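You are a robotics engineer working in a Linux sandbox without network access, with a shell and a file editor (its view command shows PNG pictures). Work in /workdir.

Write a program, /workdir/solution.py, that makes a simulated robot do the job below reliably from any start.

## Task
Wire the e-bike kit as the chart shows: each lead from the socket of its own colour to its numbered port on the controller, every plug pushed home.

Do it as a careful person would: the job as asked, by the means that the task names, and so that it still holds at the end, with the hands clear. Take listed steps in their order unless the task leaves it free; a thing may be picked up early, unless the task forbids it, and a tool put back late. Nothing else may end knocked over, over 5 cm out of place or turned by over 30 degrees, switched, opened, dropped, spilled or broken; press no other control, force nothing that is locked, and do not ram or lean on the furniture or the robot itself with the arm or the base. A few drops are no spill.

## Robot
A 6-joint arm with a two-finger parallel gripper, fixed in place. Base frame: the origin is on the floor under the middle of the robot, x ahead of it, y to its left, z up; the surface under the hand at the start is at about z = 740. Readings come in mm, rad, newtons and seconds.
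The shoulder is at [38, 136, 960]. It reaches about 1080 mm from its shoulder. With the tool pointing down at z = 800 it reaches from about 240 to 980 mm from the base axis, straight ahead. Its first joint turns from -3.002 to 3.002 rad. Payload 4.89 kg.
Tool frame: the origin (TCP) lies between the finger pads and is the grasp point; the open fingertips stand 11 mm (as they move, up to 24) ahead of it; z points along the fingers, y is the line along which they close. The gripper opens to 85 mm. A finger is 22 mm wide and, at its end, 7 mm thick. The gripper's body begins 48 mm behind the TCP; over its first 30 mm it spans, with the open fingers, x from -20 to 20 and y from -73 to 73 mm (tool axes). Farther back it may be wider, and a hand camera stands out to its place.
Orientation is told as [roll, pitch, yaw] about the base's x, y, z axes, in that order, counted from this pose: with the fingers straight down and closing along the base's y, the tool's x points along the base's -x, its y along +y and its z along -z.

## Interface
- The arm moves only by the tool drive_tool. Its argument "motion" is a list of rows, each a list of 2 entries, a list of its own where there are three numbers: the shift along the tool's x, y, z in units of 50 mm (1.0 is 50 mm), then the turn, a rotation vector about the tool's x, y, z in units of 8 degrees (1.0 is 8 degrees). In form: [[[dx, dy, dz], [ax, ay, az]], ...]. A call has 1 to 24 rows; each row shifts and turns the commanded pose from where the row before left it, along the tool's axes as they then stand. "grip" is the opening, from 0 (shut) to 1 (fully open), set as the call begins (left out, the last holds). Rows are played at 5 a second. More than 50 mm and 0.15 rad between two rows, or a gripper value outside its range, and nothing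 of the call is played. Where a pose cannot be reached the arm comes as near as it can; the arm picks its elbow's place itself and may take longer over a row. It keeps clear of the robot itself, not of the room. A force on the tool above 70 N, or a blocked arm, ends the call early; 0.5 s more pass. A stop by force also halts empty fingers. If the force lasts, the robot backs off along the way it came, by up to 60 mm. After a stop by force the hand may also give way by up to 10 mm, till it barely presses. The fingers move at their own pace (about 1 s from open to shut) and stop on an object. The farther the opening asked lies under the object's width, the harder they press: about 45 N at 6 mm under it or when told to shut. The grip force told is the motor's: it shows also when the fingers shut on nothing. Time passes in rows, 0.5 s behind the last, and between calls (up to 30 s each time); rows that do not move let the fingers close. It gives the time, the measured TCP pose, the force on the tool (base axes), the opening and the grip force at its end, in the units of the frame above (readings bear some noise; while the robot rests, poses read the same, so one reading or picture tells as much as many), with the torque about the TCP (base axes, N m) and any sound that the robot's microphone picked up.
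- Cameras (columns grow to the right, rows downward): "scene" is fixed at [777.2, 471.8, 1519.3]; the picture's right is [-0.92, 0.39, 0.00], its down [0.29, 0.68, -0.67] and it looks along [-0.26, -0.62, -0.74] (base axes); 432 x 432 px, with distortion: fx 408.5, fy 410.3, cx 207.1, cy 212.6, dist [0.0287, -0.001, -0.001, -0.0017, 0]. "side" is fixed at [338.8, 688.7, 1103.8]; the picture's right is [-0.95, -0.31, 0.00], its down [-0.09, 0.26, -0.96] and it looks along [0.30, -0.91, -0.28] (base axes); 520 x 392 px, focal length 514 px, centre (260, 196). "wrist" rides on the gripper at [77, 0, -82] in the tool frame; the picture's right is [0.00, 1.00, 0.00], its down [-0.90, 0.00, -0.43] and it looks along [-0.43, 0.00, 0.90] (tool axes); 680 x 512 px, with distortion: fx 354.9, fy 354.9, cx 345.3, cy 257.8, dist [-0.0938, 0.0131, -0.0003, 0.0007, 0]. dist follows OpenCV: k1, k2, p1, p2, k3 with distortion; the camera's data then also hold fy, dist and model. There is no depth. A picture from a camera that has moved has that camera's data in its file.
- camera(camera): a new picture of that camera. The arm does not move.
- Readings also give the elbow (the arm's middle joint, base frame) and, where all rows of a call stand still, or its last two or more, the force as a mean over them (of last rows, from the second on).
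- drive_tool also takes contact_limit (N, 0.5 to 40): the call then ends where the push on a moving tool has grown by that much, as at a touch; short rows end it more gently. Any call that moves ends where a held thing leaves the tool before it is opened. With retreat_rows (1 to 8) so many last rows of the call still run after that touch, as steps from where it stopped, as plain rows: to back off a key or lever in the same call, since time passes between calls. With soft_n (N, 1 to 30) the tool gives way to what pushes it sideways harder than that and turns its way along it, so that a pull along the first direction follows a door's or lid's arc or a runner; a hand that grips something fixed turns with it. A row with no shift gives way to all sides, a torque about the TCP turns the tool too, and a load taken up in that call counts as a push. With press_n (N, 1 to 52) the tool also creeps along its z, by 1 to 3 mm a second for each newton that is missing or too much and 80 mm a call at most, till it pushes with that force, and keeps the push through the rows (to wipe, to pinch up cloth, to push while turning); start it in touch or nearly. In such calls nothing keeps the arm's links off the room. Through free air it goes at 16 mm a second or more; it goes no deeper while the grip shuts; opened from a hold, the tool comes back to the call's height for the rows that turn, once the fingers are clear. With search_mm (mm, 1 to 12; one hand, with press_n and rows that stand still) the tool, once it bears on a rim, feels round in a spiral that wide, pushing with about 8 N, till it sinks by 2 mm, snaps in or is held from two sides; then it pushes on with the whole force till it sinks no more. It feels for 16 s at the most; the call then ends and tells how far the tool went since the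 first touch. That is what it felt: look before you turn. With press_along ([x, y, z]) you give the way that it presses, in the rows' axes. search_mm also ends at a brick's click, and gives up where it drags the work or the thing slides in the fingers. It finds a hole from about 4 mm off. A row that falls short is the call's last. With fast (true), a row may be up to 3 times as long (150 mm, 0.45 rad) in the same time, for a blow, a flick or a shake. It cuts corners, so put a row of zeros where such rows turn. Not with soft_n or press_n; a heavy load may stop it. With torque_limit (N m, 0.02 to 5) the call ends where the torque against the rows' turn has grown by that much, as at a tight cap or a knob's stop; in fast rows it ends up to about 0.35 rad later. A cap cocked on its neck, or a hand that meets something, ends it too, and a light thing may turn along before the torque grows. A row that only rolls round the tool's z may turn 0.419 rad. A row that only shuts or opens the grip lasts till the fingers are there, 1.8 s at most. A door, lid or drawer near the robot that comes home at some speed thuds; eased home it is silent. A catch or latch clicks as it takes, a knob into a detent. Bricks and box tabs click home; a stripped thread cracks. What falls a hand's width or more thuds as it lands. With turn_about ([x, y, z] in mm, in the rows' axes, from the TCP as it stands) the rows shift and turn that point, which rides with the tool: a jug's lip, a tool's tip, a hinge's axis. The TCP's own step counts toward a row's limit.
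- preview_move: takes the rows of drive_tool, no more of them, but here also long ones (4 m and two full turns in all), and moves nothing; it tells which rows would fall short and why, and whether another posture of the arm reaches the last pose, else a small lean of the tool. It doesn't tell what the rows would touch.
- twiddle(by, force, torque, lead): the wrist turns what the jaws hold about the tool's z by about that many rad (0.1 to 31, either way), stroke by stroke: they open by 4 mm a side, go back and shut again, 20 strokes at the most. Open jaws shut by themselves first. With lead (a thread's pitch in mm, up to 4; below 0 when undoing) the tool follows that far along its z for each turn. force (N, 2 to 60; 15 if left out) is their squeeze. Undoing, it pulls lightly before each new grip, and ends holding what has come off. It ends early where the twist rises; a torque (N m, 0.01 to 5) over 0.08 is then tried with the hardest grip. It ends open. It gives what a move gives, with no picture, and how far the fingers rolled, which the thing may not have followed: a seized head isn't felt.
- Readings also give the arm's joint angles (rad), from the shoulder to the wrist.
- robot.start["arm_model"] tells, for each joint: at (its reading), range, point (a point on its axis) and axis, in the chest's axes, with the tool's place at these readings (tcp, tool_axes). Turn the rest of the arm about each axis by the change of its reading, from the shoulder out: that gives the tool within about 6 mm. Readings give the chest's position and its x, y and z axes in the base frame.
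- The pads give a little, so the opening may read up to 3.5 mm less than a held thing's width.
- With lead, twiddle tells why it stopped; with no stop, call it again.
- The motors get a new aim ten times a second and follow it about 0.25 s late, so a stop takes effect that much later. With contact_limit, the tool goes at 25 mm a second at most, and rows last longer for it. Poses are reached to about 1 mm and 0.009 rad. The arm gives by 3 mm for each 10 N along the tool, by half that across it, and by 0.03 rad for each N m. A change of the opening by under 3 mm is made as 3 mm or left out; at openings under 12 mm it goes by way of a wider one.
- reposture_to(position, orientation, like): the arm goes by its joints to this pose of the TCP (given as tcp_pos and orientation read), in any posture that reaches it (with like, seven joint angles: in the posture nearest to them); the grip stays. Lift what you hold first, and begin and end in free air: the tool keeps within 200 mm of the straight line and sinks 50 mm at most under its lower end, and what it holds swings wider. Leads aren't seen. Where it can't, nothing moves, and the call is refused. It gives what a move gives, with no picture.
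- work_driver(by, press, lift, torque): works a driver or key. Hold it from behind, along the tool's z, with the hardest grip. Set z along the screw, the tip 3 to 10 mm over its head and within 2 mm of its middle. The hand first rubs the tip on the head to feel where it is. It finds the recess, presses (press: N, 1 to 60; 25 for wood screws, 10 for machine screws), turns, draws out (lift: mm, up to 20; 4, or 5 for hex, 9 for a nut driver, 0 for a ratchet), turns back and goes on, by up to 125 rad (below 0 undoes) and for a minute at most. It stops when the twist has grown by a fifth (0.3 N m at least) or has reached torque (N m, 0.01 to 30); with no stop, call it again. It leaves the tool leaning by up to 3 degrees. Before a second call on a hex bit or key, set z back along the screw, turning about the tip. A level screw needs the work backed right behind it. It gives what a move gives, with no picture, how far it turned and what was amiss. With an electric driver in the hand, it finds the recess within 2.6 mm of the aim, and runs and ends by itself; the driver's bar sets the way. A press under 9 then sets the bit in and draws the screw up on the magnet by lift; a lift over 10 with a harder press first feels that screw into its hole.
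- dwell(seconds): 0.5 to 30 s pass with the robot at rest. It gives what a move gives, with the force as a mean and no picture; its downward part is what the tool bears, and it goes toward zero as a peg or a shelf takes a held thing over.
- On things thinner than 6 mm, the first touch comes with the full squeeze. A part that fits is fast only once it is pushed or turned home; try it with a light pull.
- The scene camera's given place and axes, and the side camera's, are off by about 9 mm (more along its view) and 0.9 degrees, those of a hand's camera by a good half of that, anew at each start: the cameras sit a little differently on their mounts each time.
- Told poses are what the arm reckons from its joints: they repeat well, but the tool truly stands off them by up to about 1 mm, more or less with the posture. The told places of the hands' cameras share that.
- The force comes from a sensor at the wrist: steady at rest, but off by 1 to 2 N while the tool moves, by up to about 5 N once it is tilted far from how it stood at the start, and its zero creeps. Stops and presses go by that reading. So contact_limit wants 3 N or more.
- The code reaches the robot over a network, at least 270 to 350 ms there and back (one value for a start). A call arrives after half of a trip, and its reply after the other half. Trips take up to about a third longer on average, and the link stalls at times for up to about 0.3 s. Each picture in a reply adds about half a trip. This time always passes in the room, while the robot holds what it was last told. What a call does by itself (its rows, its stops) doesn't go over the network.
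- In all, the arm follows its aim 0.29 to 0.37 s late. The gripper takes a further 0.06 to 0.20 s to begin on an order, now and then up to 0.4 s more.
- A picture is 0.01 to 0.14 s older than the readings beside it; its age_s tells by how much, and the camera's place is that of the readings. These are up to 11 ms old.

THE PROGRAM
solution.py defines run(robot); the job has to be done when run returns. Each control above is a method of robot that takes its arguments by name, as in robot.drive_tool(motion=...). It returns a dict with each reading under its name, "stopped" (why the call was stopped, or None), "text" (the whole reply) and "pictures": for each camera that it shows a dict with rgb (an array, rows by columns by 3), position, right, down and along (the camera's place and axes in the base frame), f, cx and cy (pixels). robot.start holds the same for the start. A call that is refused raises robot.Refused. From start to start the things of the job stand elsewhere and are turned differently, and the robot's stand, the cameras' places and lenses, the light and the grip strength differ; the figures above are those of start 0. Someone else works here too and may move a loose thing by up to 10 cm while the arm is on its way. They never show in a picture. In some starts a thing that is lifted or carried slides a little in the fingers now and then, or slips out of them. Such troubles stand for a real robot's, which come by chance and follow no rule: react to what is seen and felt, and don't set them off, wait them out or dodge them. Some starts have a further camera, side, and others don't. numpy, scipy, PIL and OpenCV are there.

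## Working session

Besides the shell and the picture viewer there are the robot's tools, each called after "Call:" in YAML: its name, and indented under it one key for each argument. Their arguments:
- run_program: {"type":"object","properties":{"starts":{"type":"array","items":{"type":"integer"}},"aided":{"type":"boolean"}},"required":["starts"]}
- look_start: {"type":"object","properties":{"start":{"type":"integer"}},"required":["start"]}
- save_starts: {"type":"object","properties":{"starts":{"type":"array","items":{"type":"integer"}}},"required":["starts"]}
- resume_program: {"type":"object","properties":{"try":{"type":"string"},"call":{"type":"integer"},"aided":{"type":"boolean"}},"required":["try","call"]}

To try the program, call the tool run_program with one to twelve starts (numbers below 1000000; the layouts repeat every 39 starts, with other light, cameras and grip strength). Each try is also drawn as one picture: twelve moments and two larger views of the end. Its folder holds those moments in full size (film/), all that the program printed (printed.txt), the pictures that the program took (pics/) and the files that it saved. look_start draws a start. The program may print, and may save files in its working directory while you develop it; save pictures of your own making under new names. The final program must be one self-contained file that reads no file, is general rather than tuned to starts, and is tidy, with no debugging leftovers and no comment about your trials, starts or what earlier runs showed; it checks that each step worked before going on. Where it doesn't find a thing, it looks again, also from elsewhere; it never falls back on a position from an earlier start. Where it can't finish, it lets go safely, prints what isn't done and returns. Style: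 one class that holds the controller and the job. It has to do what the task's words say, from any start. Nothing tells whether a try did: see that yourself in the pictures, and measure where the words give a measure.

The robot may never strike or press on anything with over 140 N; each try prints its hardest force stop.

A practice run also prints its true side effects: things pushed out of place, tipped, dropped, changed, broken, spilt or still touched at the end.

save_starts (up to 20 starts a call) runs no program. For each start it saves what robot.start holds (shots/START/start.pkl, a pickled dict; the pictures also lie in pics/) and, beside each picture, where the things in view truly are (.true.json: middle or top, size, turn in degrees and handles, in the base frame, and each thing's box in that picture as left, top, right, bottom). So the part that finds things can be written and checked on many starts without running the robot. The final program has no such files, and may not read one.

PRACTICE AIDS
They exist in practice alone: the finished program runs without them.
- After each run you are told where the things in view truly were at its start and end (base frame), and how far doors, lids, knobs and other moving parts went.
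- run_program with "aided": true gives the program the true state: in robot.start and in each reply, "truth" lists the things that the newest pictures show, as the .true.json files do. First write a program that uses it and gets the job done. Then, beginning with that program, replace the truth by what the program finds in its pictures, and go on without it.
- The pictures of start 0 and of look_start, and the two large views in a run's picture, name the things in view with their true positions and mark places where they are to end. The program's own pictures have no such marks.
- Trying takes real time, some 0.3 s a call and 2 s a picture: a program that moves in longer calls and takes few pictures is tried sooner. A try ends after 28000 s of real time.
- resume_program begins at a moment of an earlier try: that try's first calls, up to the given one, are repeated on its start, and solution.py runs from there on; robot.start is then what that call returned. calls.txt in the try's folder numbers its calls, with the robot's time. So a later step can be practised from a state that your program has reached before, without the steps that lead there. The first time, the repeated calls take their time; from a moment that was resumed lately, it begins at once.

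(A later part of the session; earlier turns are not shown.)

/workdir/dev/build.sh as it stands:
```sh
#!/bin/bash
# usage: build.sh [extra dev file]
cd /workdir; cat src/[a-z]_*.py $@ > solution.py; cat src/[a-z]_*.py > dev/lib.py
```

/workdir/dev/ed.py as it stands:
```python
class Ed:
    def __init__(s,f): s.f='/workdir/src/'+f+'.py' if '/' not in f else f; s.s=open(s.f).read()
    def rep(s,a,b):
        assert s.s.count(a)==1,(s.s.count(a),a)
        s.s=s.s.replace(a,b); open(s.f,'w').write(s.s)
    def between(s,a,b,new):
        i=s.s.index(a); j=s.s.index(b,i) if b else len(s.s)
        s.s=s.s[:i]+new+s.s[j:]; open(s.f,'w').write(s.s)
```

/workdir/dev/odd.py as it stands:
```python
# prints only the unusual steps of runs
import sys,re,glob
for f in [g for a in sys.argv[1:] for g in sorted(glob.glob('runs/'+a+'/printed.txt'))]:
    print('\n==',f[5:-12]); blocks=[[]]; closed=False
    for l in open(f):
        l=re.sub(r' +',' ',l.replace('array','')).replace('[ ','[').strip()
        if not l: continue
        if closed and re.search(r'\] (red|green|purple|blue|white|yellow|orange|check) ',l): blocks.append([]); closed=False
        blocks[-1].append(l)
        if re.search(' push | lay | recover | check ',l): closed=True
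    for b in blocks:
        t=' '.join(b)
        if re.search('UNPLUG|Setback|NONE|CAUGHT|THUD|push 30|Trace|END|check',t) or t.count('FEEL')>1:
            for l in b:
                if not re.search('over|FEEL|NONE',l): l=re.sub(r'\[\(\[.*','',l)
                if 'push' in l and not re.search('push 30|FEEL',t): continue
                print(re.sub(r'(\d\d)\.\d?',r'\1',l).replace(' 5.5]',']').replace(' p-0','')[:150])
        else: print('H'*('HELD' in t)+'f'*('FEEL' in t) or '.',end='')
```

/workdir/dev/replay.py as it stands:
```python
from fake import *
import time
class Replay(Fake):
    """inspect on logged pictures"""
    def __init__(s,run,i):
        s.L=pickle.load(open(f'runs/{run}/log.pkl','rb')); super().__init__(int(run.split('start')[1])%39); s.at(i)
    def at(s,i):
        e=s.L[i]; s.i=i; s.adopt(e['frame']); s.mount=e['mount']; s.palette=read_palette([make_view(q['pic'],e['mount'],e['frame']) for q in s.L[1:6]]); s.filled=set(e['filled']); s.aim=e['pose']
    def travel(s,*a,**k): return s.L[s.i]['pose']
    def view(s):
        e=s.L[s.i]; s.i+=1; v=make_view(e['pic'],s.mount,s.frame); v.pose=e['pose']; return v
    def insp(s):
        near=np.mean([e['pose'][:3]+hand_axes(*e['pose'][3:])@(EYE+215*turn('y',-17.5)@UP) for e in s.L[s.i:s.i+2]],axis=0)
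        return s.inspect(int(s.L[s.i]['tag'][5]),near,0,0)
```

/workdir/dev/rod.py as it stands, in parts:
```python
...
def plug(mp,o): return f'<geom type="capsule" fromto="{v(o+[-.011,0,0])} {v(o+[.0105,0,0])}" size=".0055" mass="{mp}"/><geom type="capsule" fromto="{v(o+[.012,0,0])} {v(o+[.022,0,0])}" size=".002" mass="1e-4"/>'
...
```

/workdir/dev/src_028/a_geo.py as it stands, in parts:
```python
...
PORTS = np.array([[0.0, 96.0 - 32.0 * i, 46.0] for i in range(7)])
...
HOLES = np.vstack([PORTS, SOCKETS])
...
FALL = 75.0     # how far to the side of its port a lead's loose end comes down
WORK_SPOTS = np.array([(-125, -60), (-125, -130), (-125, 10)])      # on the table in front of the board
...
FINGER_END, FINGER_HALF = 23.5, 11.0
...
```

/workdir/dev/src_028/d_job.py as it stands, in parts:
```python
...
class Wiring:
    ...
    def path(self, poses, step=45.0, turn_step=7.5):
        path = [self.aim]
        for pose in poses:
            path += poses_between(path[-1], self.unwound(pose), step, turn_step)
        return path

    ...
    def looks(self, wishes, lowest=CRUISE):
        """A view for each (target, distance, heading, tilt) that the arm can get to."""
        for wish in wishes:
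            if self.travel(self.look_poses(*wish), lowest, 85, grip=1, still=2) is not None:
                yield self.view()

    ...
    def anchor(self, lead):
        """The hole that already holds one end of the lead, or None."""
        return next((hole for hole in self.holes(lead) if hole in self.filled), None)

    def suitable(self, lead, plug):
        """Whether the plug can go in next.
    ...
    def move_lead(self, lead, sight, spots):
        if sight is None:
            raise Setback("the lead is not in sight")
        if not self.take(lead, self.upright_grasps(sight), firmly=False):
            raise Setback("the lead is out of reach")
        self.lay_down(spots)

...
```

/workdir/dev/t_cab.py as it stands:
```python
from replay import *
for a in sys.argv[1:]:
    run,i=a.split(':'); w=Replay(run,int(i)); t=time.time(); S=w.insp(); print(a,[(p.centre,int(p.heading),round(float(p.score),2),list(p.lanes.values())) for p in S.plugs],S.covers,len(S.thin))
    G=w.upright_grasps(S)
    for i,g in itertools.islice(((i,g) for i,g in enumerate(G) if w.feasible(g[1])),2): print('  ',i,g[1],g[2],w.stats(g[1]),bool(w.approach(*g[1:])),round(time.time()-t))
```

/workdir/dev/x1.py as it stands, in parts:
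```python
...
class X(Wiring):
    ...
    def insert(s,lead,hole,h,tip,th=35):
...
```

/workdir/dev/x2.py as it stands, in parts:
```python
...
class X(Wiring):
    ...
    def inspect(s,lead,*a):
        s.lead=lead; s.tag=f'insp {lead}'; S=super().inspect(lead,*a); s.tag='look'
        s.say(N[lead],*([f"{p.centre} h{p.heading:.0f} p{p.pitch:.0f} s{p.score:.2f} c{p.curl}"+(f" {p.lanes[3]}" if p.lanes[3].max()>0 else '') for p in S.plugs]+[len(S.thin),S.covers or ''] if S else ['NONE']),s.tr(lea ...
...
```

View /workdir/dev/m.png

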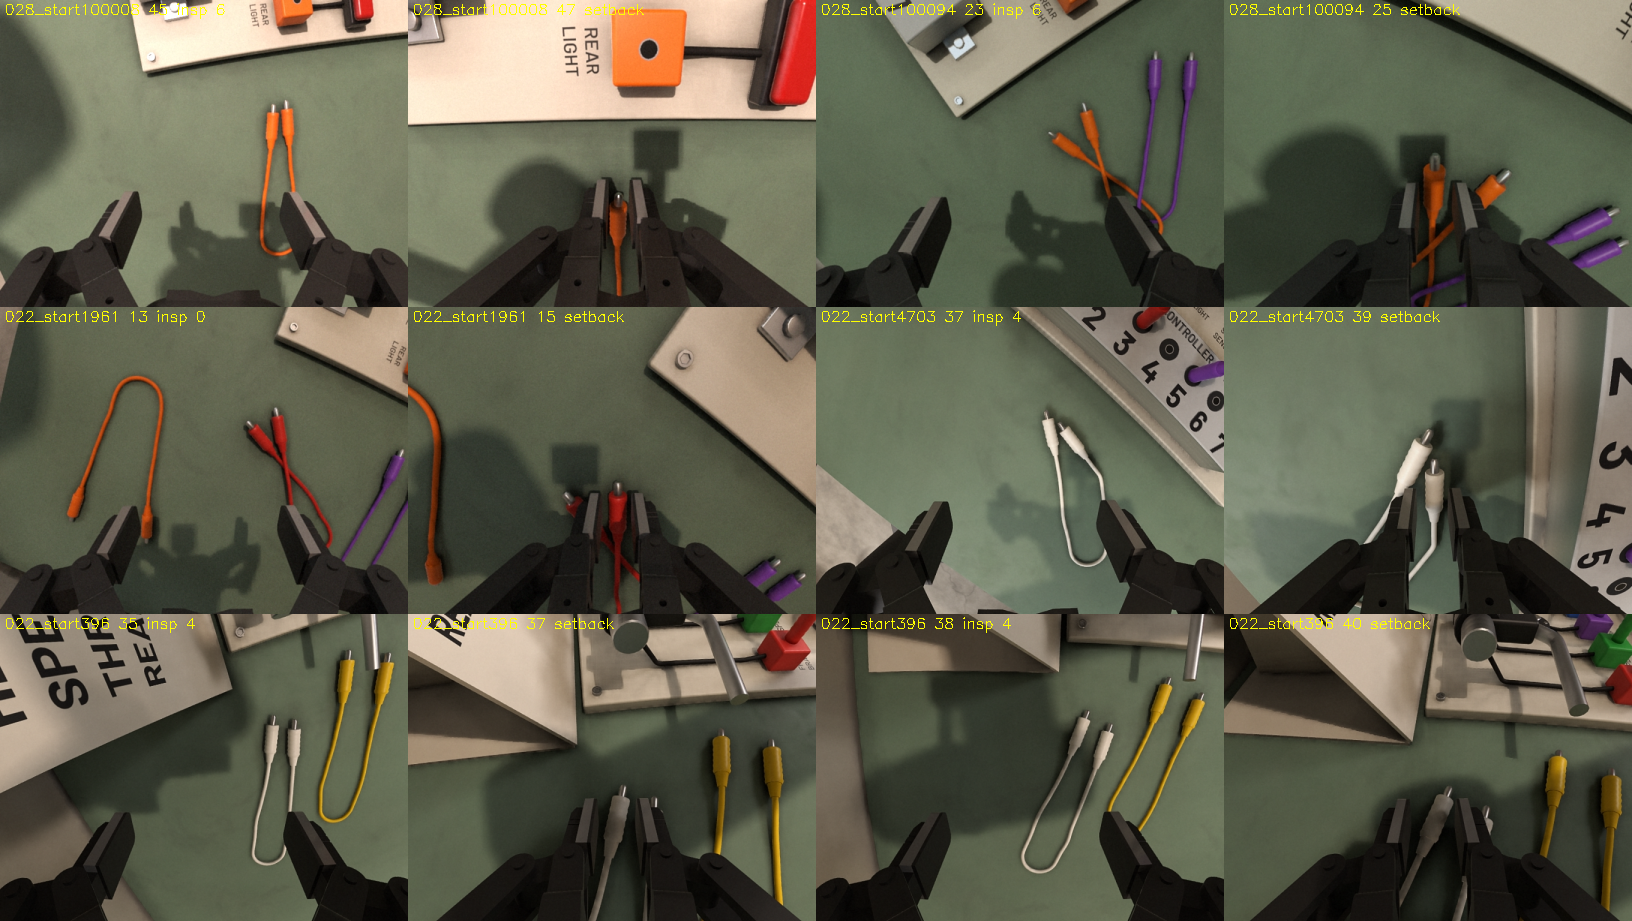

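```bash
cd /workdir && grep -h ' over ' runs/028_start100032/printed.txt | cut -c1-100 | head -16; sed -n '/def locate/,/^    # ---/p' src/d_job.py; cat > dev/tilts.py <<'E'
import sys,re,glob,numpy as np
sys.path.insert(0,'dev'); from lib import HOLES
for f in [g for a in sys.argv[1:] for g in sorted(glob.glob('runs/'+a+'/printed.txt'))]:
    o=[]
    for l in open(f):
        m=re.search(r'over (\d+) \d+ (\[.*\])',l)
        if m:
            h=HOLES[int(m[1])]+[0,0,32]; c,t=min(eval(m[2]),key=lambda q:np.linalg.norm(q[0]-h)); d=np.array(c)-h; o.append((t,np.hypot(*d[:2]),d[2]))
    if o: o=np.array(o); print(f[5:-12].ljust(16),'tilt',''.join('%x'%min(15,int(t)) for t in o[:,0]).ljust(14),'xy',''.join('%x'%min(15,round(t)) for t in o[:,1]).ljust(14),'z %.1f %.1f'%(o[:,2].min(),o[:,2].max()))
E
python3 dev/tilts.py '022_*' '028_*'
```

```text
[98 p12] over 2 170 [([-117, -47, 12], 63), ([0, 32, 77], 5)]
[211 p18] over 2 190 [([1, 32, 78], 5), ([-94, 117, 10], 74)]
[284 p21] over 7 290 [([1, 33, 60], 1), ([105, 160, 65], 5)]
[375 p27] over 7 280 [([1, 33, 60], 1), ([106, 157, 63], 1)]
[458 p30] over 0 170 [([-1, 95, 79], 1), ([-113, 33, 12], 62)]
[512 p33] over 8 260 [([2, 97, 60], 2), ([106, 106, 67], 4)]
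[630 p39] over 8 260 [([3, 97, 60], 1), ([106, 102, 66], 7)]
[714 p42] over 4 170 [([-108, -108, 13], 62), ([-1, -33, 77], 0)]
[767 p45] over 9 280 [([105, 51, 68], 3), ([0, -31, 60], 1)]
[830 p48] over 1 170 [([0, 65, 76], 3), ([-154, 21, 10], 71)]
[882 p51] over 10 260 [([2, 65, 60], 0), ([105, 0, 69], 3)]
[946 p54] over 6 190 [([-116, -18, 11], 66), ([-2, -96, 77], 1)]
[999 p57] over 11 280 [([105, -51, 67], 2), ([0, -95, 60], 2)]
[1079 p60] over 3 170 
[1132 p63] over 12 260 
[1200 p66] over 5 190 
    def locate(self, lead):
        """The lead's loose plugs, the one to take first in front, its thin parts and the leads that lie on it; or None."""
        for near, heading in self.guesses(lead):
            sight = self.inspect(lead, near, heading, CRUISE)
            if sight:
                best = sight.plugs[0]
                sideways = abs(wrap(2 * (best.heading - sight.heading))) > 60
                if np.linalg.norm(best.centre - near) > 70 or (sideways and not best.flat):
                    sight = self.inspect(lead, best.centre, best.heading, 200) or sight
                self.seen[lead] = (np.mean([plug.centre for plug in sight.plugs], axis=0), sight.plugs[0].heading)
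                sight.plugs.sort(key=lambda plug: (not self.suitable(lead, plug), -plug.curl))
                return sight
        return None

    # ------------------------------------------------------------ taking and laying down
022_start1178    tilt 1011122211     xy 1110221110     z -3.0 0.0
022_start1570    tilt 0131110121     xy 2121101113     z -5.0 1.0
022_start1961    tilt c1513131210    xy 11112122122    z -4.0 1.0
022_start2352    tilt 1012306510     xy 1121202211     z -3.0 1.0
022_start2744    tilt 0111111111     xy 2001011113     z -2.0 0.0
022_start3135    tilt 1111101021     xy 1012012113     z -2.0 0.0
022_start3919    tilt 1111111101     xy 2213111302     z -3.0 0.0
022_start396     tilt 011011121110   xy 11111020111f   z -6.0 1.0
022_start4311    tilt 6131500410     xy 1022321211     z -3.0 0.0
022_start4703    tilt 1041103111     xy 1211111112     z -2.0 0.0
022_start787     tilt 0112211010     xy 1312102112     z -3.0 0.0
028_start100008  tilt 1101021360     xy 0112110012     z -2.0 1.0
028_start100025  tilt 4101217001     xy 1101111112     z -3.0 2.0
028_start100029  tilt 1210111213     xy 2011121112     z -3.0 0.0
028_start100030  tilt 1201110051     xy 1211121211     z -4.0 0.0
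028_start100032  tilt 5551147033312  xy 0141122111021  z -3.0 3.0
028_start100033  tilt 1111701101     xy 1211201211     z -4.0 -1.0
028_start100035  tilt 01101101101    xy 31131312143    z -2.0 0.0
028_start100053  tilt 1032112100     xy 2121121210     z -3.0 1.0
028_start100063  tilt 0101111121     xy 1213121221     z -2.0 3.0
028_start100073  tilt 1111100000     xy 2101111212     z -2.0 0.0
028_start100079  tilt 1232011110     xy 1212120122     z -3.0 0.0
028_start100094  tilt 315042141142   xy 11102210301f   z -7.0 0.0
```

```bash
cd /workdir && python3 - <<'E'
import sys; sys.path.insert(0,'dev')
from ed import Ed
e=Ed('d_job')
e.rep('''        angles = [(300, 180, 20), (190, 180, 0), (260, 90, 20), (230, 40, 10), (260, 270, 20),
                  (230, 230, 5), (250, 140, 25), (220, 110, 0)]
        for view in self.looks((([45, 0, 40], *angle) for angle in angles), lowest=0):
''','''        angles = [(0, 300, 180, 20), (-150, 260, 180, 15), (150, 260, 180, 15), (0, 190, 180, 0), (0, 260, 90, 20),
                  (0, 230, 40, 10), (0, 260, 270, 20), (100, 230, 230, 5), (-100, 230, 230, 5), (0, 250, 140, 25)]
        for view in self.looks((([45, y, 40], *angle) for y, *angle in angles), lowest=0):
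''')
e.rep("len(sightings) == 5","len(sightings) == 7")
e.rep("len(sightings) < 3","len(sightings) < 4")
e.between('    def suitable(','    def inspect(','''    def flaw(self, lead, plug):
        """How often it is worth laying the lead down anew rather than putting this plug in next.

        A first plug should lie flat and let the other end fall in front of the controller; a second must be off the board.
        """
        if self.anchor(lead) is None:
            return (not plug.flat) + 3 * (abs(PORTS[self.chart[lead], 1] - FALL * plug.curl) > 115)
        return 0 if plug.centre[0] < -60 or abs(plug.centre[1]) > 200 else np.inf

''')
e.rep("(not self.suitable(lead, plug), -plug.curl)","(self.flaw(lead, plug), -plug.curl)")
e.rep("if self.suitable(lead, plug)]","if self.flaw(lead, plug) <= self.relaid[lead]]")
e.rep('''            self.relaid[lead] += 1
            self.move_lead(lead, sight, WORK_SPOTS)
''','''            self.move_lead(lead, sight, WORK_SPOTS)
            self.relaid[lead] += 1
''')
e=Ed('b_see')
e.rep("np.arange(-FINGER_HALF, FINGER_HALF) - back, part.radius + np.arange(2.5, 30)","np.arange(-FINGER_HALF - 1, FINGER_HALF + 2) - back, part.radius + np.arange(2.5, 32)")
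e.rep("np.ones(8)","np.ones(10)")
E
dev/build.sh dev/x2.py; python3 dev/t_cab.py 028_start100008:45 028_start100094:23 022_start1961:13 022_start4703:37 022_start396:35 021_start56:138
```

```text
028_start100008:45 [(array([  90., -267.,    6.]), 88, 0.96, [array([16,  0]), array([15,  0]), array([16,  0])]), (array([  73., -268.,    6.]), 78, 0.94, [array([ 0, 17]), array([ 0, 16]), array([ 0, 17])])] [] 23
   0 [  89. -303.   24.   89.    0.    0.] 12.4 [ 22. 182. 633. 135.] True 3
   1 [  65. -308.   24.   78.    0.    0.] 12.4 [ 22. 197. 618. 125.] True 3
028_start100094:23 [(array([  55., -270.,    6.]), 75, 0.99, [array([0, 0]), array([0, 0]), array([21,  0])]), (array([  26., -274.,    6.]), 111, 0.96, [array([0, 0]), array([0, 0]), array([ 0, 21])])] [2] 17
   0 [  55. -273.   24.   75.    0.    0.] 19.0 [ 22. 118. 698. 119.] True 3
   1 [  27. -277.   24.  111.    0.    0.] 19.0 [ 22. 137. 679. 157.] True 3
022_start1961:13 [(array([ -12., -274.,    6.]), 124, 0.95, [array([21,  0]), array([21,  0]), array([20,  0])]), (array([ -27., -289.,    6.]), 154, 0.94, [array([ 0, 21]), array([ 0, 21]), array([ 0, 21])])] [] 18
   0 [ -27. -251.   23.  124.    0.    0.] 13.0 [ 21. 306. 509. 159.] True 3
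   1 [ -51. -277.   24.  155.    0.    0.] 13.0 [ 22. 314. 501. 156.] True 3
022_start4703:37 [(array([-108.,    3.,    6.]), 79, 0.86, [array([21,  0]), array([18,  0]), array([0, 0])]), (array([-117.,   25.,    6.]), 53, 0.85, [array([ 0, 19]), array([ 0, 13]), array([ 0, 21])])] [] 22
   0 [-110.   -9.   24.   80.    0.    0.] 19.0 [ 22. 356. 458.  98.] True 3
   1 [-110.   -7.   25.   80.  -14.    0.] 19.0 [ 21. 353. 463.  92.] True 3
022_start396:35 [(array([269., 278.,   6.]), -109, 0.86, [array([ 0, 21]), array([ 0, 21]), array([0, 0])]), (array([248., 289.,   6.]), -103, 0.85, [array([0, 0]), array([21,  0]), array([0, 0])])] [] 22
   0 [ 273.  289.   24. -109.    0.    0.] 19.0 [ 18. 101. 715. 109.] True 3
   1 [ 249.  292.   24. -104.    0.    0.] 19.0 [ 19. 124. 692. 104.] True 3
021_start56:138 [(array([ -6., 407.,   9.]), -45, 0.79, [array([ 0, 20]), array([ 0, 21]), array([ 0, 15])]), (array([-18., 396.,   6.]), -79, 0.74, [array([18,  0]), array([18,  0]), array([17,  0])])] [] 20
   0 [ 12. 389.  24. -46.   0.   0.] 13.0 [ 22. 220. 595.  55.] True 3
   1 [-13. 369.  24. -79.   0.   0.] 13.0 [ 22. 251. 564.  88.] True 3
```

Call:
run_program:
  starts: [100032,1961,3528,100098,100099,100065,100066,100070,100088,100080,100055,100097]
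  aided: true

```text
start 100032: the program ran to its end; ended at 905 s after 390 calls; force stops 0; side effects: none; picture: runs/029_start100032/film.png
truly, at the start (base frame, mm): red lead middle [571.0, -517.0, 743.0]; red plug middle [529.0, -429.0, 746.0], turned 15.0 degrees; red plug middle [568.0, -419.0, 746.0], turned 15.0 degrees; green lead middle [700.0, 157.0, 743.0]; green plug middle [687.0, 61.0, 746.0], turned 5.0 degrees; green plug middle [727.0, 64.0, 746.0], turned 5.0 degrees; purple lead middle [735.0, -545.0, 743.0]; purple plug middle [770.0, -455.0, 746.0], turned -32.0 degrees; purple plug middle [804.0, -476.0, 746.0], turned -32.0 degrees; blue lead middle [586.0, 172.0, 743.0]; blue plug middle [542.0, 85.0, 746.0], turned -14.0 degrees; blue plug middle [581.0, 75.0, 746.0], turned -14.0 degrees; white lead middle [893.0, 200.0, 744.0]; white plug middle [874.0, 105.0, 746.0], turned -28.0 degrees; white plug middle [916.0, 104.0, 746.0], turned 2.0 degrees; yellow lead middle [865.0, 175.0, 743.0]
truly, at the end (base frame, mm): red lead middle [669.0, -54.0, 847.0]; red plug middle [742.0, -24.0, 788.0], turned 120.0 degrees; red plug middle [637.0, -148.0, 800.0], turned -10.0 degrees; green lead middle [701.0, -45.0, 870.0]; green plug middle [637.0, -84.0, 800.0], turned 170.0 degrees; green plug middle [742.0, -76.0, 788.0], turned -77.0 degrees; purple lead middle [681.0, -131.0, 851.0]; purple plug middle [742.0, -127.0, 789.0], turned 144.0 degrees; purple plug middle [637.0, -212.0, 800.0], turned -10.0 degrees; blue lead middle [710.0, -138.0, 819.0]; blue plug middle [637.0, -116.0, 800.0], turned 170.0 degrees; blue plug middle [742.0, -180.0, 788.0], turned -88.0 degrees; white lead middle [681.0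, -218.0, 842.0]; white plug middle [742.0, -232.0, 788.0], turned -91.0 degrees; white plug middle [637.0, -276.0, 800.0], turned -168.0 degrees; yellow lead middle [720.0, -208.0, 863.0]

start 1961: the program ran to its end; ended at 1027 s after 443 calls; force stops 0; side effects: none; picture: runs/029_start1961/film.png
truly, at the start (base frame, mm): red lead middle [658.0, -402.0, 744.0]; red plug middle [609.0, -313.0, 746.0], turned 22.0 degrees; red plug middle [641.0, -313.0, 746.0], turned -57.0 degrees; green lead middle [685.0, 316.0, 743.0]; green plug middle [675.0, 219.0, 746.0], turned 6.0 degrees; green plug middle [715.0, 223.0, 746.0], turned 7.0 degrees; purple lead middle [798.0, -387.0, 743.0]; purple plug middle [775.0, -293.0, 746.0], turned 3.0 degrees; purple plug middle [815.0, -292.0, 746.0], turned 3.0 degrees; blue lead middle [533.0, 246.0, 743.0]; blue plug middle [518.0, 150.0, 746.0], turned 4.0 degrees; blue plug middle [558.0, 153.0, 746.0], turned 4.0 degrees; white lead middle [846.0, 371.0, 743.0]; white plug middle [866.0, 276.0, 746.0], turned 24.0 degrees; white plug middle [903.0, 292.0, 746.0], turned 24.0 degrees; yellow lead middle [804.0, 309.0, 743.0]
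truly, at the end (base frame, mm): red lead middle [667.0, 88.0, 839.0]; red plug middle [742.0, 125.0, 788.0], turned -144.0 degrees; red plug middle [637.0, 2.0, 800.0], turned 171.0 degrees; green lead middle [701.0, 101.0, 872.0]; green plug middle [637.0, 66.0, 800.0], turned 170.0 degrees; green plug middle [742.0, 73.0, 788.0], turned -75.0 degrees; purple lead middle [683.0, 19.0, 850.0]; purple plug middle [742.0, 21.0, 788.0], turned 125.0 degrees; purple plug middle [637.0, -62.0, 800.0], turned -9.0 degrees; blue lead middle [722.0, 33.0, 849.0]; blue plug middle [638.0, 34.0, 801.0], turned 170.0 degrees; blue plug middle [742.0, -30.0, 788.0], turned -101.0 degrees; white lead middle [681.0, -68.0, 842.0]; white plug middle [742.0, -82.0, 788.0], turned -95.0 degrees; white plug middle [637.0, -126.0, 800.0], turned -170.0 degrees; yellow lead middle [721.0, -57.0, 861.0]

start 3528: the program ran to its end; ended at 1609 s after 778 calls; force stops 0; side effects: none; picture: runs/029_start3528/film.png
truly, at the start (base frame, mm): red lead middle [557.0, -560.0, 743.0]; red plug middle [538.0, -465.0, 746.0], turned 0.0 degrees; red plug middle [578.0, -465.0, 746.0], turned 0.0 degrees; green lead middle [700.0, 171.0, 743.0]; green plug middle [680.0, 76.0, 746.0], turned 0.0 degrees; green plug middle [720.0, 76.0, 746.0], turned 1.0 degrees; purple lead middle [798.0, -531.0, 743.0]; purple plug middle [824.0, -438.0, 746.0], turned -27.0 degrees; purple plug middle [860.0, -456.0, 746.0], turned -27.0 degrees; blue lead middle [603.0, 187.0, 743.0]; blue plug middle [576.0, 94.0, 746.0], turned -3.0 degrees; blue plug middle [616.0, 91.0, 746.0], turned -3.0 degrees; white lead middle [936.0, 159.0, 743.0]; white plug middle [861.0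, 97.0, 746.0], turned -39.0 degrees; white plug middle [892.0, 72.0, 746.0], turned -38.0 degrees; yellow lead middle [811.0, 211.0, 743.0]
truly, at the end (base frame, mm): red lead middle [671.0, -55.0, 850.0]; red plug middle [637.0, -148.0, 800.0], turned -10.0 degrees; green lead middle [701.0, -48.0, 873.0]; green plug middle [637.0, -84.0, 800.0], turned 170.0 degrees; green plug middle [742.0, -76.0, 788.0], turned -76.0 degrees; purple lead middle [682.0, -131.0, 853.0]; purple plug middle [742.0, -128.0, 788.0], turned 123.0 degrees; purple plug middle [637.0, -212.0, 800.0], turned -10.0 degrees; blue lead middle [713.0, -121.0, 870.0]; blue plug middle [637.0, -116.0, 800.0], turned 170.0 degrees; blue plug middle [742.0, -180.0, 788.0], turned -67.0 degrees; white lead middle [683.0, -219.0, 847.0]; white plug middle [742.0, -232.0, 788.0], turned -102.0 degrees; yellow lead middle [811.0, 211.0, 743.0]; yellow plug middle [769.0, 123.0, 746.0], turned -13.0 degrees; yellow plug middle [808.0, 114.0, 746.0], turned -13.0 degrees

start 100098: the program ran to its end; ended at 877 s after 389 calls; force stops 0; side effects: none; picture: runs/029_start100098/film.png
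truly, at the start (base frame, mm): red lead middle [457.0, -402.0, 743.0]; red plug middle [472.0, -306.0, 746.0], turned -20.0 degrees; red plug middle [509.0, -320.0, 746.0], turned -20.0 degrees; green lead middle [660.0, 312.0, 743.0]; green plug middle [631.0, 220.0, 746.0], turned -5.0 degrees; green plug middle [670.0, 216.0, 746.0], turned -5.0 degrees; purple lead middle [695.0, -419.0, 743.0]; purple plug middle [732.0, -329.0, 746.0], turned -34.0 degrees; purple plug middle [765.0, -352.0, 746.0], turned -34.0 degrees; blue lead middle [463.0, 166.0, 743.0]; blue plug middle [427.0, 75.0, 746.0], turned -9.0 degrees; blue plug middle [467.0, 69.0, 746.0], turned -9.0 degrees; white lead middle [813.0, 316.0, 743.0]; white plug middle [814.0, 219.0, 746.0], turned 13.0 degrees; white plug middle [853.0, 228.0, 746.0], turned 13.0 degrees; yellow lead middle [753.0, 267.0, 743.0]
truly, at the end (base frame, mm): red lead middle [619.0, 46.0, 847.0]; red plug middle [692.0, 76.0, 788.0], turned 122.0 degrees; red plug middle [587.0, -48.0, 800.0], turned -10.0 degrees; green lead middle [651.0, 53.0, 872.0]; green plug middle [587.0, 16.0, 800.0], turned 171.0 degrees; green plug middle [692.0, 24.0, 788.0], turned -76.0 degrees; purple lead middle [632.0, -29.0, 849.0]; purple plug middle [692.0, -28.0, 788.0], turned 123.0 degrees; purple plug middle [587.0, -112.0, 800.0], turned -10.0 degrees; blue lead middle [671.0, -15.0, 844.0]; blue plug middle [587.0, -16.0, 800.0], turned 170.0 degrees; blue plug middle [692.0, -80.0, 788.0], turned -100.0 degrees; white lead middle [631.0, -117.0, 842.0]; white plug middle [692.0, -131.0, 788.0], turned -95.0 degrees; white plug middle [587.0, -176.0, 800.0], turned -169.0 degrees; yellow lead middle [671.0, -105.0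, 861.0]

start 100099: the program ran to its end; ended at 969 s after 413 calls; force stops 0; side effects: none; picture: runs/029_start100099/film.png
truly, at the start (base frame, mm): red lead middle [642.0, -478.0, 743.0]; red plug middle [577.0, -405.0, 746.0], turned 30.0 degrees; red plug middle [612.0, -385.0, 746.0], turned 30.0 degrees; green lead middle [753.0, 175.0, 743.0]; green plug middle [725.0, 82.0, 746.0], turned -5.0 degrees; green plug middle [765.0, 78.0, 746.0], turned -4.0 degrees; purple lead middle [836.0, -508.0, 743.0]; purple plug middle [872.0, -418.0, 746.0], turned -33.0 degrees; purple plug middle [906.0, -440.0, 746.0], turned -33.0 degrees; blue lead middle [524.0, 104.0, 743.0]; blue plug middle [536.0, 7.0, 746.0], turned 20.0 degrees; blue plug middle [574.0, 20.0, 746.0], turned 20.0 degrees; white lead middle [965.0, 149.0, 743.0]; white plug middle [897.0, 79.0, 746.0], turned -32.0 degrees; white plug middle [931.0, 57.0, 746.0], turned -31.0 degrees; yellow lead middle [835.0, 170.0, 743.0]
truly, at the end (base frame, mm): red lead middle [719.0, -54.0, 847.0]; red plug middle [792.0, -24.0, 788.0], turned 120.0 degrees; red plug middle [687.0, -148.0, 800.0], turned -10.0 degrees; green lead middle [751.0, -47.0, 871.0]; green plug middle [687.0, -84.0, 800.0], turned 171.0 degrees; green plug middle [792.0, -76.0, 788.0], turned -76.0 degrees; purple lead middle [733.0, -130.0, 849.0]; purple plug middle [792.0, -128.0, 788.0], turned 125.0 degrees; purple plug middle [687.0, -212.0, 800.0], turned -10.0 degrees; blue lead middle [772.0, -116.0, 846.0]; blue plug middle [687.0, -116.0, 800.0], turned 170.0 degrees; blue plug middle [792.0, -180.0, 788.0], turned -99.0 degrees; white lead middle [731.0, -218.0, 842.0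]; white plug middle [792.0, -232.0, 788.0], turned -90.0 degrees; white plug middle [687.0, -276.0, 800.0], turned -169.0 degrees; yellow lead middle [770.0, -209.0, 864.0]

start 100065: the program ran to its end; ended at 1164 s after 487 calls; force stops 0; side effects: none; picture: runs/029_start100065/film.png
truly, at the start (base frame, mm): red lead middle [699.0, -369.0, 743.0]; red plug middle [630.0, -300.0, 746.0], turned 34.0 degrees; red plug middle [663.0, -278.0, 746.0], turned 34.0 degrees; green lead middle [795.0, 360.0, 743.0]; green plug middle [786.0, 263.0, 746.0], turned 7.0 degrees; green plug middle [826.0, 268.0, 746.0], turned 7.0 degrees; purple lead middle [958.0, -407.0, 743.0]; purple plug middle [905.0, -325.0, 746.0], turned 22.0 degrees; purple plug middle [942.0, -311.0, 746.0], turned 22.0 degrees; blue lead middle [623.0, 205.0, 743.0]; blue plug middle [602.0, 110.0, 746.0], turned 0.0 degrees; blue plug middle [642.0, 110.0, 746.0], turned 0.0 degrees; white lead middle [1028.0, 316.0, 743.0]; white plug middle [1013.0, 220.0, 746.0], turned 4.0 degrees; white plug middle [1053.0, 222.0, 746.0], turned 4.0 degrees; yellow lead middle [922.0, 354.0, 743.0]
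truly, at the end (base frame, mm): red lead middle [770.0, 96.0, 848.0]; red plug middle [842.0, 126.0, 788.0], turned 120.0 degrees; red plug middle [737.0, 2.0, 800.0], turned -10.0 degrees; green lead middle [802.0, 106.0, 861.0]; green plug middle [737.0, 66.0, 800.0], turned 171.0 degrees; green plug middle [842.0, 74.0, 788.0], turned -75.0 degrees; purple lead middle [811.0, -13.0, 811.0]; purple plug middle [737.0, -62.0, 800.0], turned 11.0 degrees; purple plug middle [842.0, 22.0, 788.0], turned 99.0 degrees; blue lead middle [817.0, 34.0, 864.0]; blue plug middle [737.0, 34.0, 800.0], turned 171.0 degrees; blue plug middle [842.0, -30.0, 788.0], turned -97.0 degrees; white lead middle [811.0, -80.0, 813.0]; white plug middle [842.0, -82.0, 788.0], turned -110.0 degrees; white plug middle [737.0, -126.0, 800.0], turned -170.0 degrees; yellow lead middle [821.0, -56.0, 862.0]

start 100066: the program ran to its end; ended at 947 s after 412 calls; force stops 0; side effects: none; picture: runs/029_start100066/film.png
truly, at the start (base frame, mm): red lead middle [565.0, -445.0, 743.0]; red plug middle [592.0, -351.0, 746.0], turned -27.0 degrees; red plug middle [627.0, -370.0, 746.0], turned -27.0 degrees; green lead middle [772.0, 236.0, 743.0]; green plug middle [739.0, 144.0, 746.0], turned -7.0 degrees; green plug middle [778.0, 138.0, 746.0], turned -7.0 degrees; purple lead middle [937.0, -485.0, 743.0]; purple plug middle [887.0, -402.0, 746.0], turned 20.0 degrees; purple plug middle [925.0, -388.0, 746.0], turned 20.0 degrees; blue lead middle [592.0, 187.0, 743.0]; blue plug middle [553.0, 98.0, 746.0], turned -11.0 degrees; blue plug middle [592.0, 90.0, 746.0], turned -11.0 degrees; white lead middle [932.0, 214.0, 743.0]; white plug middle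 [921.0, 118.0, 746.0], turned 6.0 degrees; white plug middle [961.0, 121.0, 746.0], turned 6.0 degrees; yellow lead middle [832.0, 228.0, 743.0]
truly, at the end (base frame, mm): red lead middle [720.0, -5.0, 848.0]; red plug middle [792.0, 26.0, 788.0], turned 124.0 degrees; red plug middle [687.0, -98.0, 800.0], turned -10.0 degrees; green lead middle [751.0, 2.0, 873.0]; green plug middle [687.0, -34.0, 800.0], turned 171.0 degrees; green plug middle [792.0, -26.0, 788.0], turned -74.0 degrees; purple lead middle [733.0, -81.0, 852.0]; purple plug middle [792.0, -78.0, 788.0], turned 128.0 degrees; purple plug middle [687.0, -162.0, 800.0], turned -9.0 degrees; blue lead middle [770.0, -66.0, 859.0]; blue plug middle [687.0, -66.0, 800.0], turned 171.0 degrees; blue plug middle [792.0, -130.0, 788.0], turned -100.0 degrees; white lead middle [730.0, -167.0, 841.0]; white plug middle [792.0, -181.0, 788.0], turned -91.0 degrees; white plug middle [687.0, -226.0, 800.0], turned -169.0 degrees; yellow lead middle [769.0, -158.0, 864.0]

start 100070: the program ran to its end; ended at 952 s after 415 calls; force stops 0; side effects: none; picture: runs/029_start100070/film.png
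truly, at the start (base frame, mm): red lead middle [498.0, -562.0, 743.0]; red plug middle [476.0, -467.0, 746.0], turned 2.0 degrees; red plug middle [516.0, -466.0, 746.0], turned 2.0 degrees; green lead middle [650.0, 182.0, 743.0]; green plug middle [638.0, 86.0, 746.0], turned 6.0 degrees; green plug middle [678.0, 89.0, 746.0], turned 6.0 degrees; purple lead middle [777.0, -561.0, 743.0]; purple plug middle [713.0, -488.0, 746.0], turned 30.0 degrees; purple plug middle [747.0, -468.0, 746.0], turned 30.0 degrees; blue lead middle [525.0, 65.0, 743.0]; blue plug middle [451.0, 2.0, 746.0], turned -37.0 degrees; blue plug middle [482.0, -22.0, 746.0], turned -37.0 degrees; white lead middle [825.0, 236.0, 743.0]; white plug middle [788.0, 146.0, 746.0], turned -10.0 degrees; white plug middle [827.0, 139.0, 746.0], turned -10.0 degrees; yellow lead middle [758.0, 161.0, 743.0]
truly, at the end (base frame, mm): red lead middle [619.0, -54.0, 847.0]; red plug middle [692.0, -24.0, 788.0], turned 122.0 degrees; red plug middle [587.0, -148.0, 800.0], turned -9.0 degrees; green lead middle [651.0, -47.0, 872.0]; green plug middle [587.0, -84.0, 800.0], turned 171.0 degrees; green plug middle [692.0, -76.0, 788.0], turned -76.0 degrees; purple lead middle [631.0, -130.0, 850.0]; purple plug middle [692.0, -128.0, 788.0], turned 140.0 degrees; purple plug middle [587.0, -212.0, 800.0], turned -10.0 degrees; blue lead middle [671.0, -116.0, 847.0]; blue plug middle [587.0, -116.0, 800.0], turned 170.0 degrees; blue plug middle [692.0, -180.0, 788.0], turned -99.0 degrees; white lead middle [631.0, -217.0, 842.0]; white plug middle [692.0, -232.0, 788.0], turned -95.0 degrees; white plug middle [587.0, -276.0, 800.0], turned -169.0 degrees; yellow lead middle [670.0,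 -206.0, 860.0]

start 100088: the program ran to its end; ended at 1181 s after 509 calls; force stops 0; side effects: none; picture: runs/029_start100088/film.png
truly, at the start (base frame, mm): red lead middle [573.0, -370.0, 746.0]; red plug middle [515.0, -293.0, 746.0], turned 27.0 degrees; red plug middle [551.0, -275.0, 746.0], turned 27.0 degrees; green lead middle [667.0, 267.0, 743.0]; green plug middle [686.0, 172.0, 746.0], turned 24.0 degrees; green plug middle [723.0, 188.0, 746.0], turned 24.0 degrees; purple lead middle [822.0, -471.0, 743.0]; purple plug middle [784.0, -382.0, 746.0], turned 12.0 degrees; purple plug middle [824.0, -374.0, 746.0], turned 12.0 degrees; blue lead middle [497.0, 178.0, 743.0]; blue plug middle [478.0, 83.0, 746.0], turned 1.0 degrees; blue plug middle [518.0, 84.0, 746.0], turned 1.0 degrees; white lead middle [907.0, 286.0, 743.0]; white plug middle [844.0, 212.0, 746.0], turned -28.0 degrees; white plug middle [879.0, 193.0, 746.0], turned -28.0 degrees; yellow lead middle [807.0, 232.0, 743.0]
truly, at the end (base frame, mm): red lead middle [673.0, -1.0, 850.0]; red plug middle [742.0, 26.0, 788.0], turned 114.0 degrees; red plug middle [637.0, -98.0, 800.0], turned -13.0 degrees; green lead middle [700.0, 3.0, 872.0]; green plug middle [637.0, -34.0, 800.0], turned 171.0 degrees; green plug middle [742.0, -26.0, 788.0], turned -73.0 degrees; purple lead middle [682.0, -79.0, 851.0]; purple plug middle [742.0, -78.0, 788.0], turned 127.0 degrees; purple plug middle [637.0, -162.0, 800.0], turned -10.0 degrees; blue lead middle [721.0, -66.0, 853.0]; blue plug middle [637.0, -66.0, 800.0], turned 171.0 degrees; blue plug middle [742.0, -130.0, 788.0], turned -100.0 degrees; white lead middle [685.0, -168.0, 847.0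]; white plug middle [742.0, -182.0, 788.0], turned -106.0 degrees; white plug middle [637.0, -226.0, 800.0], turned -168.0 degrees; yellow lead middle [717.0, -159.0, 866.0]

start 100080: the program ran to its end; ended at 1008 s after 436 calls; force stops 0; side effects: none; picture: runs/029_start100080/film.png
truly, at the start (base frame, mm): red lead middle [540.0, -406.0, 743.0]; red plug middle [485.0, -326.0, 746.0], turned 23.0 degrees; red plug middle [522.0, -310.0, 746.0], turned 23.0 degrees; green lead middle [635.0, 279.0, 743.0]; green plug middle [632.0, 182.0, 746.0], turned 10.0 degrees; green plug middle [671.0, 189.0, 746.0], turned 11.0 degrees; purple lead middle [724.0, -490.0, 744.0]; purple plug middle [732.0, -397.0, 746.0], turned -107.0 degrees; purple plug middle [747.0, -397.0, 746.0], turned 70.0 degrees; blue lead middle [534.0, 243.0, 743.0]; blue plug middle [481.0, 161.0, 746.0], turned -20.0 degrees; blue plug middle [518.0, 147.0, 746.0], turned -20.0 degrees; white lead middle [874.0, 293.0, 743.0]; white plug middle [834.0, 208.0, 746.0], turned -14.0 degrees; white plug middle [855.0, 197.0, 746.0], turned -18.0 degrees; yellow lead middle [784.0, 259.0, 743.0]
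truly, at the end (base frame, mm): red lead middle [623.0, 44.0, 852.0]; red plug middle [692.0, 76.0, 788.0], turned 109.0 degrees; red plug middle [587.0, -48.0, 800.0], turned -9.0 degrees; green lead middle [650.0, 53.0, 872.0]; green plug middle [587.0, 16.0, 800.0], turned 171.0 degrees; green plug middle [692.0, 24.0, 788.0], turned -54.0 degrees; purple lead middle [633.0, -31.0, 852.0]; purple plug middle [692.0, -29.0, 788.0], turned 140.0 degrees; purple plug middle [587.0, -112.0, 800.0], turned -10.0 degrees; blue lead middle [668.0, -20.0, 865.0]; blue plug middle [588.0, -16.0, 800.0], turned 170.0 degrees; blue plug middle [692.0, -81.0, 788.0], turned -80.0 degrees; white lead middle [635.0, -119.0, 847.0]; white plug middle [692.0, -132.0, 788.0], turned -84.0 degrees; white plug middle [587.0, -176.0, 800.0], turned -169.0 degrees; yellow lead middle [669.0, -111.0, 867.0]

start 100055: the program ran to its end; ended at 968 s after 412 calls; force stops 0; side effects: none; picture: runs/029_start100055/film.png
truly, at the start (base frame, mm): red lead middle [624.0, -623.0, 743.0]; red plug middle [588.0, -532.0, 746.0], turned 10.0 degrees; red plug middle [628.0, -526.0, 746.0], turned 10.0 degrees; green lead middle [670.0, 156.0, 743.0]; green plug middle [682.0, 59.0, 746.0], turned 19.0 degrees; green plug middle [719.0, 72.0, 746.0], turned 19.0 degrees; purple lead middle [739.0, -582.0, 744.0]; purple plug middle [776.0, -493.0, 746.0], turned 148.0 degrees; purple plug middle [809.0, -514.0, 746.0], turned 129.0 degrees; blue lead middle [451.0, 111.0, 743.0]; blue plug middle [468.0, 15.0, 746.0], turned 23.0 degrees; blue plug middle [505.0, 30.0, 746.0], turned 23.0 degrees; white lead middle [849.0, 121.0, 743.0]; white plug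 middle [854.0, 21.0, 746.0], turned 33.0 degrees; white plug middle [888.0, 42.0, 746.0], turned 31.0 degrees; yellow lead middle [800.0, 171.0, 743.0]
truly, at the end (base frame, mm): red lead middle [670.0, -104.0, 849.0]; red plug middle [742.0, -74.0, 788.0], turned 118.0 degrees; red plug middle [637.0, -198.0, 800.0], turned -10.0 degrees; green lead middle [701.0, -97.0, 872.0]; green plug middle [637.0, -134.0, 800.0], turned 171.0 degrees; green plug middle [742.0, -126.0, 788.0], turned -75.0 degrees; purple lead middle [683.0, -181.0, 850.0]; purple plug middle [742.0, -178.0, 788.0], turned 120.0 degrees; purple plug middle [637.0, -262.0, 800.0], turned -11.0 degrees; blue lead middle [722.0, -166.0, 853.0]; blue plug middle [637.0, -166.0, 800.0], turned 170.0 degrees; blue plug middle [742.0, -230.0, 788.0], turned -99.0 degrees; white lead middle [722.0, -319.0, 811.0]; white plug middle [742.0, -282.0, 788.0], turned -85.0 degrees; white plug middle [637.0, -326.0, 800.0], turned -169.0 degrees; yellow lead middle [720.0, -259.0, 864.0]

start 100097: the program ran to its end; ended at 1287 s after 529 calls; force stops 0; side effects: none; picture: runs/029_start100097/film.png
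truly, at the start (base frame, mm): red lead middle [572.0, -296.0, 743.0]; red plug middle [616.0, -209.0, 746.0], turned -38.0 degrees; red plug middle [647.0, -233.0, 746.0], turned -38.0 degrees; green lead middle [816.0, 264.0, 743.0]; green plug middle [781.0, 175.0, 746.0], turned -10.0 degrees; green plug middle [819.0, 166.0, 746.0], turned -7.0 degrees; purple lead middle [940.0, -413.0, 743.0]; purple plug middle [874.0, -341.0, 746.0], turned 31.0 degrees; purple plug middle [909.0, -321.0, 746.0], turned 31.0 degrees; blue lead middle [696.0, 307.0, 743.0]; blue plug middle [699.0, 210.0, 746.0], turned 15.0 degrees; blue plug middle [738.0, 219.0, 746.0], turned 15.0 degrees; white lead middle [991.0, 279.0, 743.0]; white plug middle [1013.0, 184.0, 746.0], turned 26.0 degrees; white plug middle [1050.0, 201.0, 746.0], turned 26.0 degrees; yellow lead middle [890.0, 319.0, 743.0]
truly, at the end (base frame, mm): red lead middle [767.0, 44.0, 846.0]; red plug middle [842.0, 76.0, 788.0], turned 140.0 degrees; red plug middle [737.0, -48.0, 800.0], turned -13.0 degrees; green lead middle [801.0, 50.0, 874.0]; green plug middle [737.0, 16.0, 800.0], turned 171.0 degrees; green plug middle [842.0, 24.0, 788.0], turned -75.0 degrees; purple lead middle [781.0, -30.0, 850.0]; purple plug middle [842.0, -28.0, 788.0], turned 126.0 degrees; purple plug middle [737.0, -112.0, 800.0], turned -9.0 degrees; blue lead middle [821.0, -16.0, 851.0]; blue plug middle [737.0, -16.0, 800.0], turned 171.0 degrees; blue plug middle [842.0, -80.0, 788.0], turned -95.0 degrees; white lead middle [803.0, -159.0, 808.0]; white plug middle [737.0, -176.0, 800.0], turned -166.0 degrees; white plug middle [842.0, -130.0, 789.0], turned 101.0 degrees; yellow lead middle [819.0, -106.0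, 862.0]
```

```bash
cd /workdir; cp -r src dev/src_029; python3 dev/odd.py '029_*' | grep -v 'check 14\|END 14' | cut -c1-150 | uniq | head -90; python3 dev/tilts.py '029_*'; grep -h 'p9\] \[' runs/029_*/printed.txt | cut -c1-70
```

```text
== 029_start100032
All seven leads are wired.

== 029_start100055
All seven leads are wired.

== 029_start100065
All seven leads are wired.

== 029_start100066
All seven leads are wired.

== 029_start100070
All seven leads are wired.

== 029_start100080
All seven leads are wired.

== 029_start100088
H.............[886 p56] orange NONE
[894 p58] orange [-59 -2.2 19] h-137 p50 s0.99 c1 6
[908 p60] orange [-59 -2.2 19] h-137 p50 s0.99 c1 22
[908 p60] UNPLUG 5
[933 p61] out 11
[933 p61] lay [-125 -60]
All seven leads are wired.

== 029_start100097
[52 p9] [736 -80 740 0.1] [-5.4 -1.8 -8.3] [2 0 4 1 6 3 5]
[76 p13] red [-90 -154] h52 s1.00 c1 [-122 -129] h52 s1.00 c-1 21 
[92 p13] held [-99 -166 72 52 55 -0.1] [8.6 0. 42 ] 35 11 c 1
[106 p14] over 2 170 [([-114, -65, 12], 62), ([0, 31, 76], 7)]
[111 p14] push 16 True depth 0.4 [0.1 0.1] [-0.1, 0.2, 1.0] False 
[129 p14] FEEL 2.5 [1. -3.2 4.3] [([-113, -62, 12], 61), ([-2, 35, 66], 31)]
[133 p14] push 21 True depth 14 [4.5 -1. ] [-1.0, -0.2, 1.8] False 
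[136 p14] push 26 True depth 14 [4. -1.] [-0.6, 0.4, 1.8] False 
[139 p14] push 30 True depth 14 [3.9 -1. ] [-0.8, -0.1, 2.4] False 
Setback: the plug did not go home.
[139 p15] recover [-13 37 71 169 -37 -0.1] 11
[141 p15] lay [-125 -60]
[174 p17] red [-117 35] h55 s1.00 c-1 [-80 -3.] h53 s0.86 c1 21 
[190 p17] held [-91 -15 71 52 55 -0.1] [8.9 0. 42] 34 11 c 1
[203 p18] over 2 170 [([-115, -43, 11], 65), ([-4, 33, 76], 15)]
[208 p18] push 16 True depth 0.8 [-0.9 0. ] [-0.3, -0.1, 2.9] False 
[226 p18] FEEL 2.5 [-1. 1.8 0.3] [([-114, -42, 11], 64), ([-3, 31, 68], 17)]
[243 p18] FEEL 7 [5.7 1.9 0.6] [([-112, -42, 11], 63), ([-9, 29, 67], 20)]
Setback: the plug did not find the hole.
[243 p19] recover [-22 31 84 170 -35 -0.1] 11
[246 p19] lay [-125 -60]
All seven leads are wired.

== 029_start100098
All seven leads are wired.

== 029_start100099
All seven leads are wired.

== 029_start1961
All seven leads are wired.

== 029_start3528
..........[675 p43] yellow NONE
[691 p46] yellow NONE
[733 p54] yellow NONE
Setback: the lead is not in sight.
[740 p56] recover [-125 331 328 180 9.9 -0.2] 85
[768 p59] yellow NONE
[811 p67] yellow NONE
Setback: the lead is not in sight.
[818 p69] recover [-125 331 329 180 9.9 -0.1] 85
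[846 p72] yellow NONE
[888 p80] yellow NONE
Setback: the lead is not in sight.
[895 p82] recover [-124 332 329 180 10 -0.2] 85
[924 p85] yellow NONE
[966 p93] yellow NONE
Setback: the lead is not in sight.
[973 p95] recover [-124 332 330 180 9.7 -0.1] 85
[1001 p98] yellow NONE
[1043 p106] yellow NONE
Setback: the lead is not in sight.
[1050 p108] recover [-124 333 330 180 9.9 -0.1] 85
[1078 p111] yellow NONE
[1121 p119] yellow NONE
Setback: the lead is not in sight.
[1128 p121] recover [-124 333 329 180 9.4 -0.2] 85
[1156 p124] yellow NONE
[1198 p132] yellow NONE
Setback: the lead is not in sight.
029_start100032  tilt 1112041111     xy 1213122121     z -3.0 0.0
029_start100055  tilt 1111010202     xy 1203121122     z -3.0 -1.0
029_start100065  tilt 1110111210     xy 1211211112     z -2.0 0.0
029_start100066  tilt 1111101110     xy 3113212213     z -2.0 -1.0
029_start100070  tilt 0011021131     xy 1020011131     z -2.0 3.0
029_start100080  tilt 3311213111     xy 1012111111     z -2.0 0.0
029_start100088  tilt 1012111112     xy 1101211122     z -3.0 0.0
029_start100097  tilt 7f1101113135   xy 142210111212   z -2.0 0.0
029_start100098  tilt 1001101011     xy 1121001122     z -2.0 1.0
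029_start100099  tilt 1110110211     xy 0111110111     z -3.0 0.0
029_start1961    tilt 1113111211     xy 1111021011     z -4.0 2.0
029_start3528    tilt 1102111111     xy 1102111122     z -3.0 0.0
[52 p9] [ 636.  -180.   740.5   -0. ] [-2.2 -5.6 -3.9] [2 0 4 1 6 3 5]
[52 p9] [ 636.4 -230.5  742.    -0. ] [ 0.5  4.7 -2.1] [2 0 4 1 6 3 5]
[52 p9] [737.1 -30.3 741.9   0. ] [-4.5  2.7  4.3] [2 0 4 1 6 3 5]
[52 p9] [ 687.2 -130.5  741.8   -0. ] [-3.   6.  -7.8] [2 0 4 1 6 3 5]
[51 p9] [ 586.6 -179.   741.4   -0. ] [-2.8  1.8 -5.5] [2 0 4 1 6 3 5]
[49 p9] [587.3 -81.4 740.6  -0. ] [ 0.4 -0.9 -1.2] [2 0 4 1 6 3 5]
[50 p9] [ 637.1 -130.   741.3    0. ] [-4.7  2.   0.4] [2 0 4 1 6 3 5]
[52 p9] [736.9 -80.2 740.7   0.1] [-5.4 -1.8 -8.3] [2 0 4 1 6 3 5]
[50 p9] [587.3 -79.5 741.4   0. ] [ 6.4 -1.7 -7.3] [2 0 4 1 6 3 5]
[52 p9] [ 687.3 -179.9  741.8    0. ] [6.  1.5 5.9] [2 0 4 1 6 3 5]
[52 p9] [638.  -30.1 740.8  -0. ] [  0.4  -3.1 -10.8] [2 0 4 1 6 3 5]
[52 p9] [ 637.  -180.3  740.8    0. ] [ -0.5   1.1 -12.5] [2 0 4 1 6 3
```

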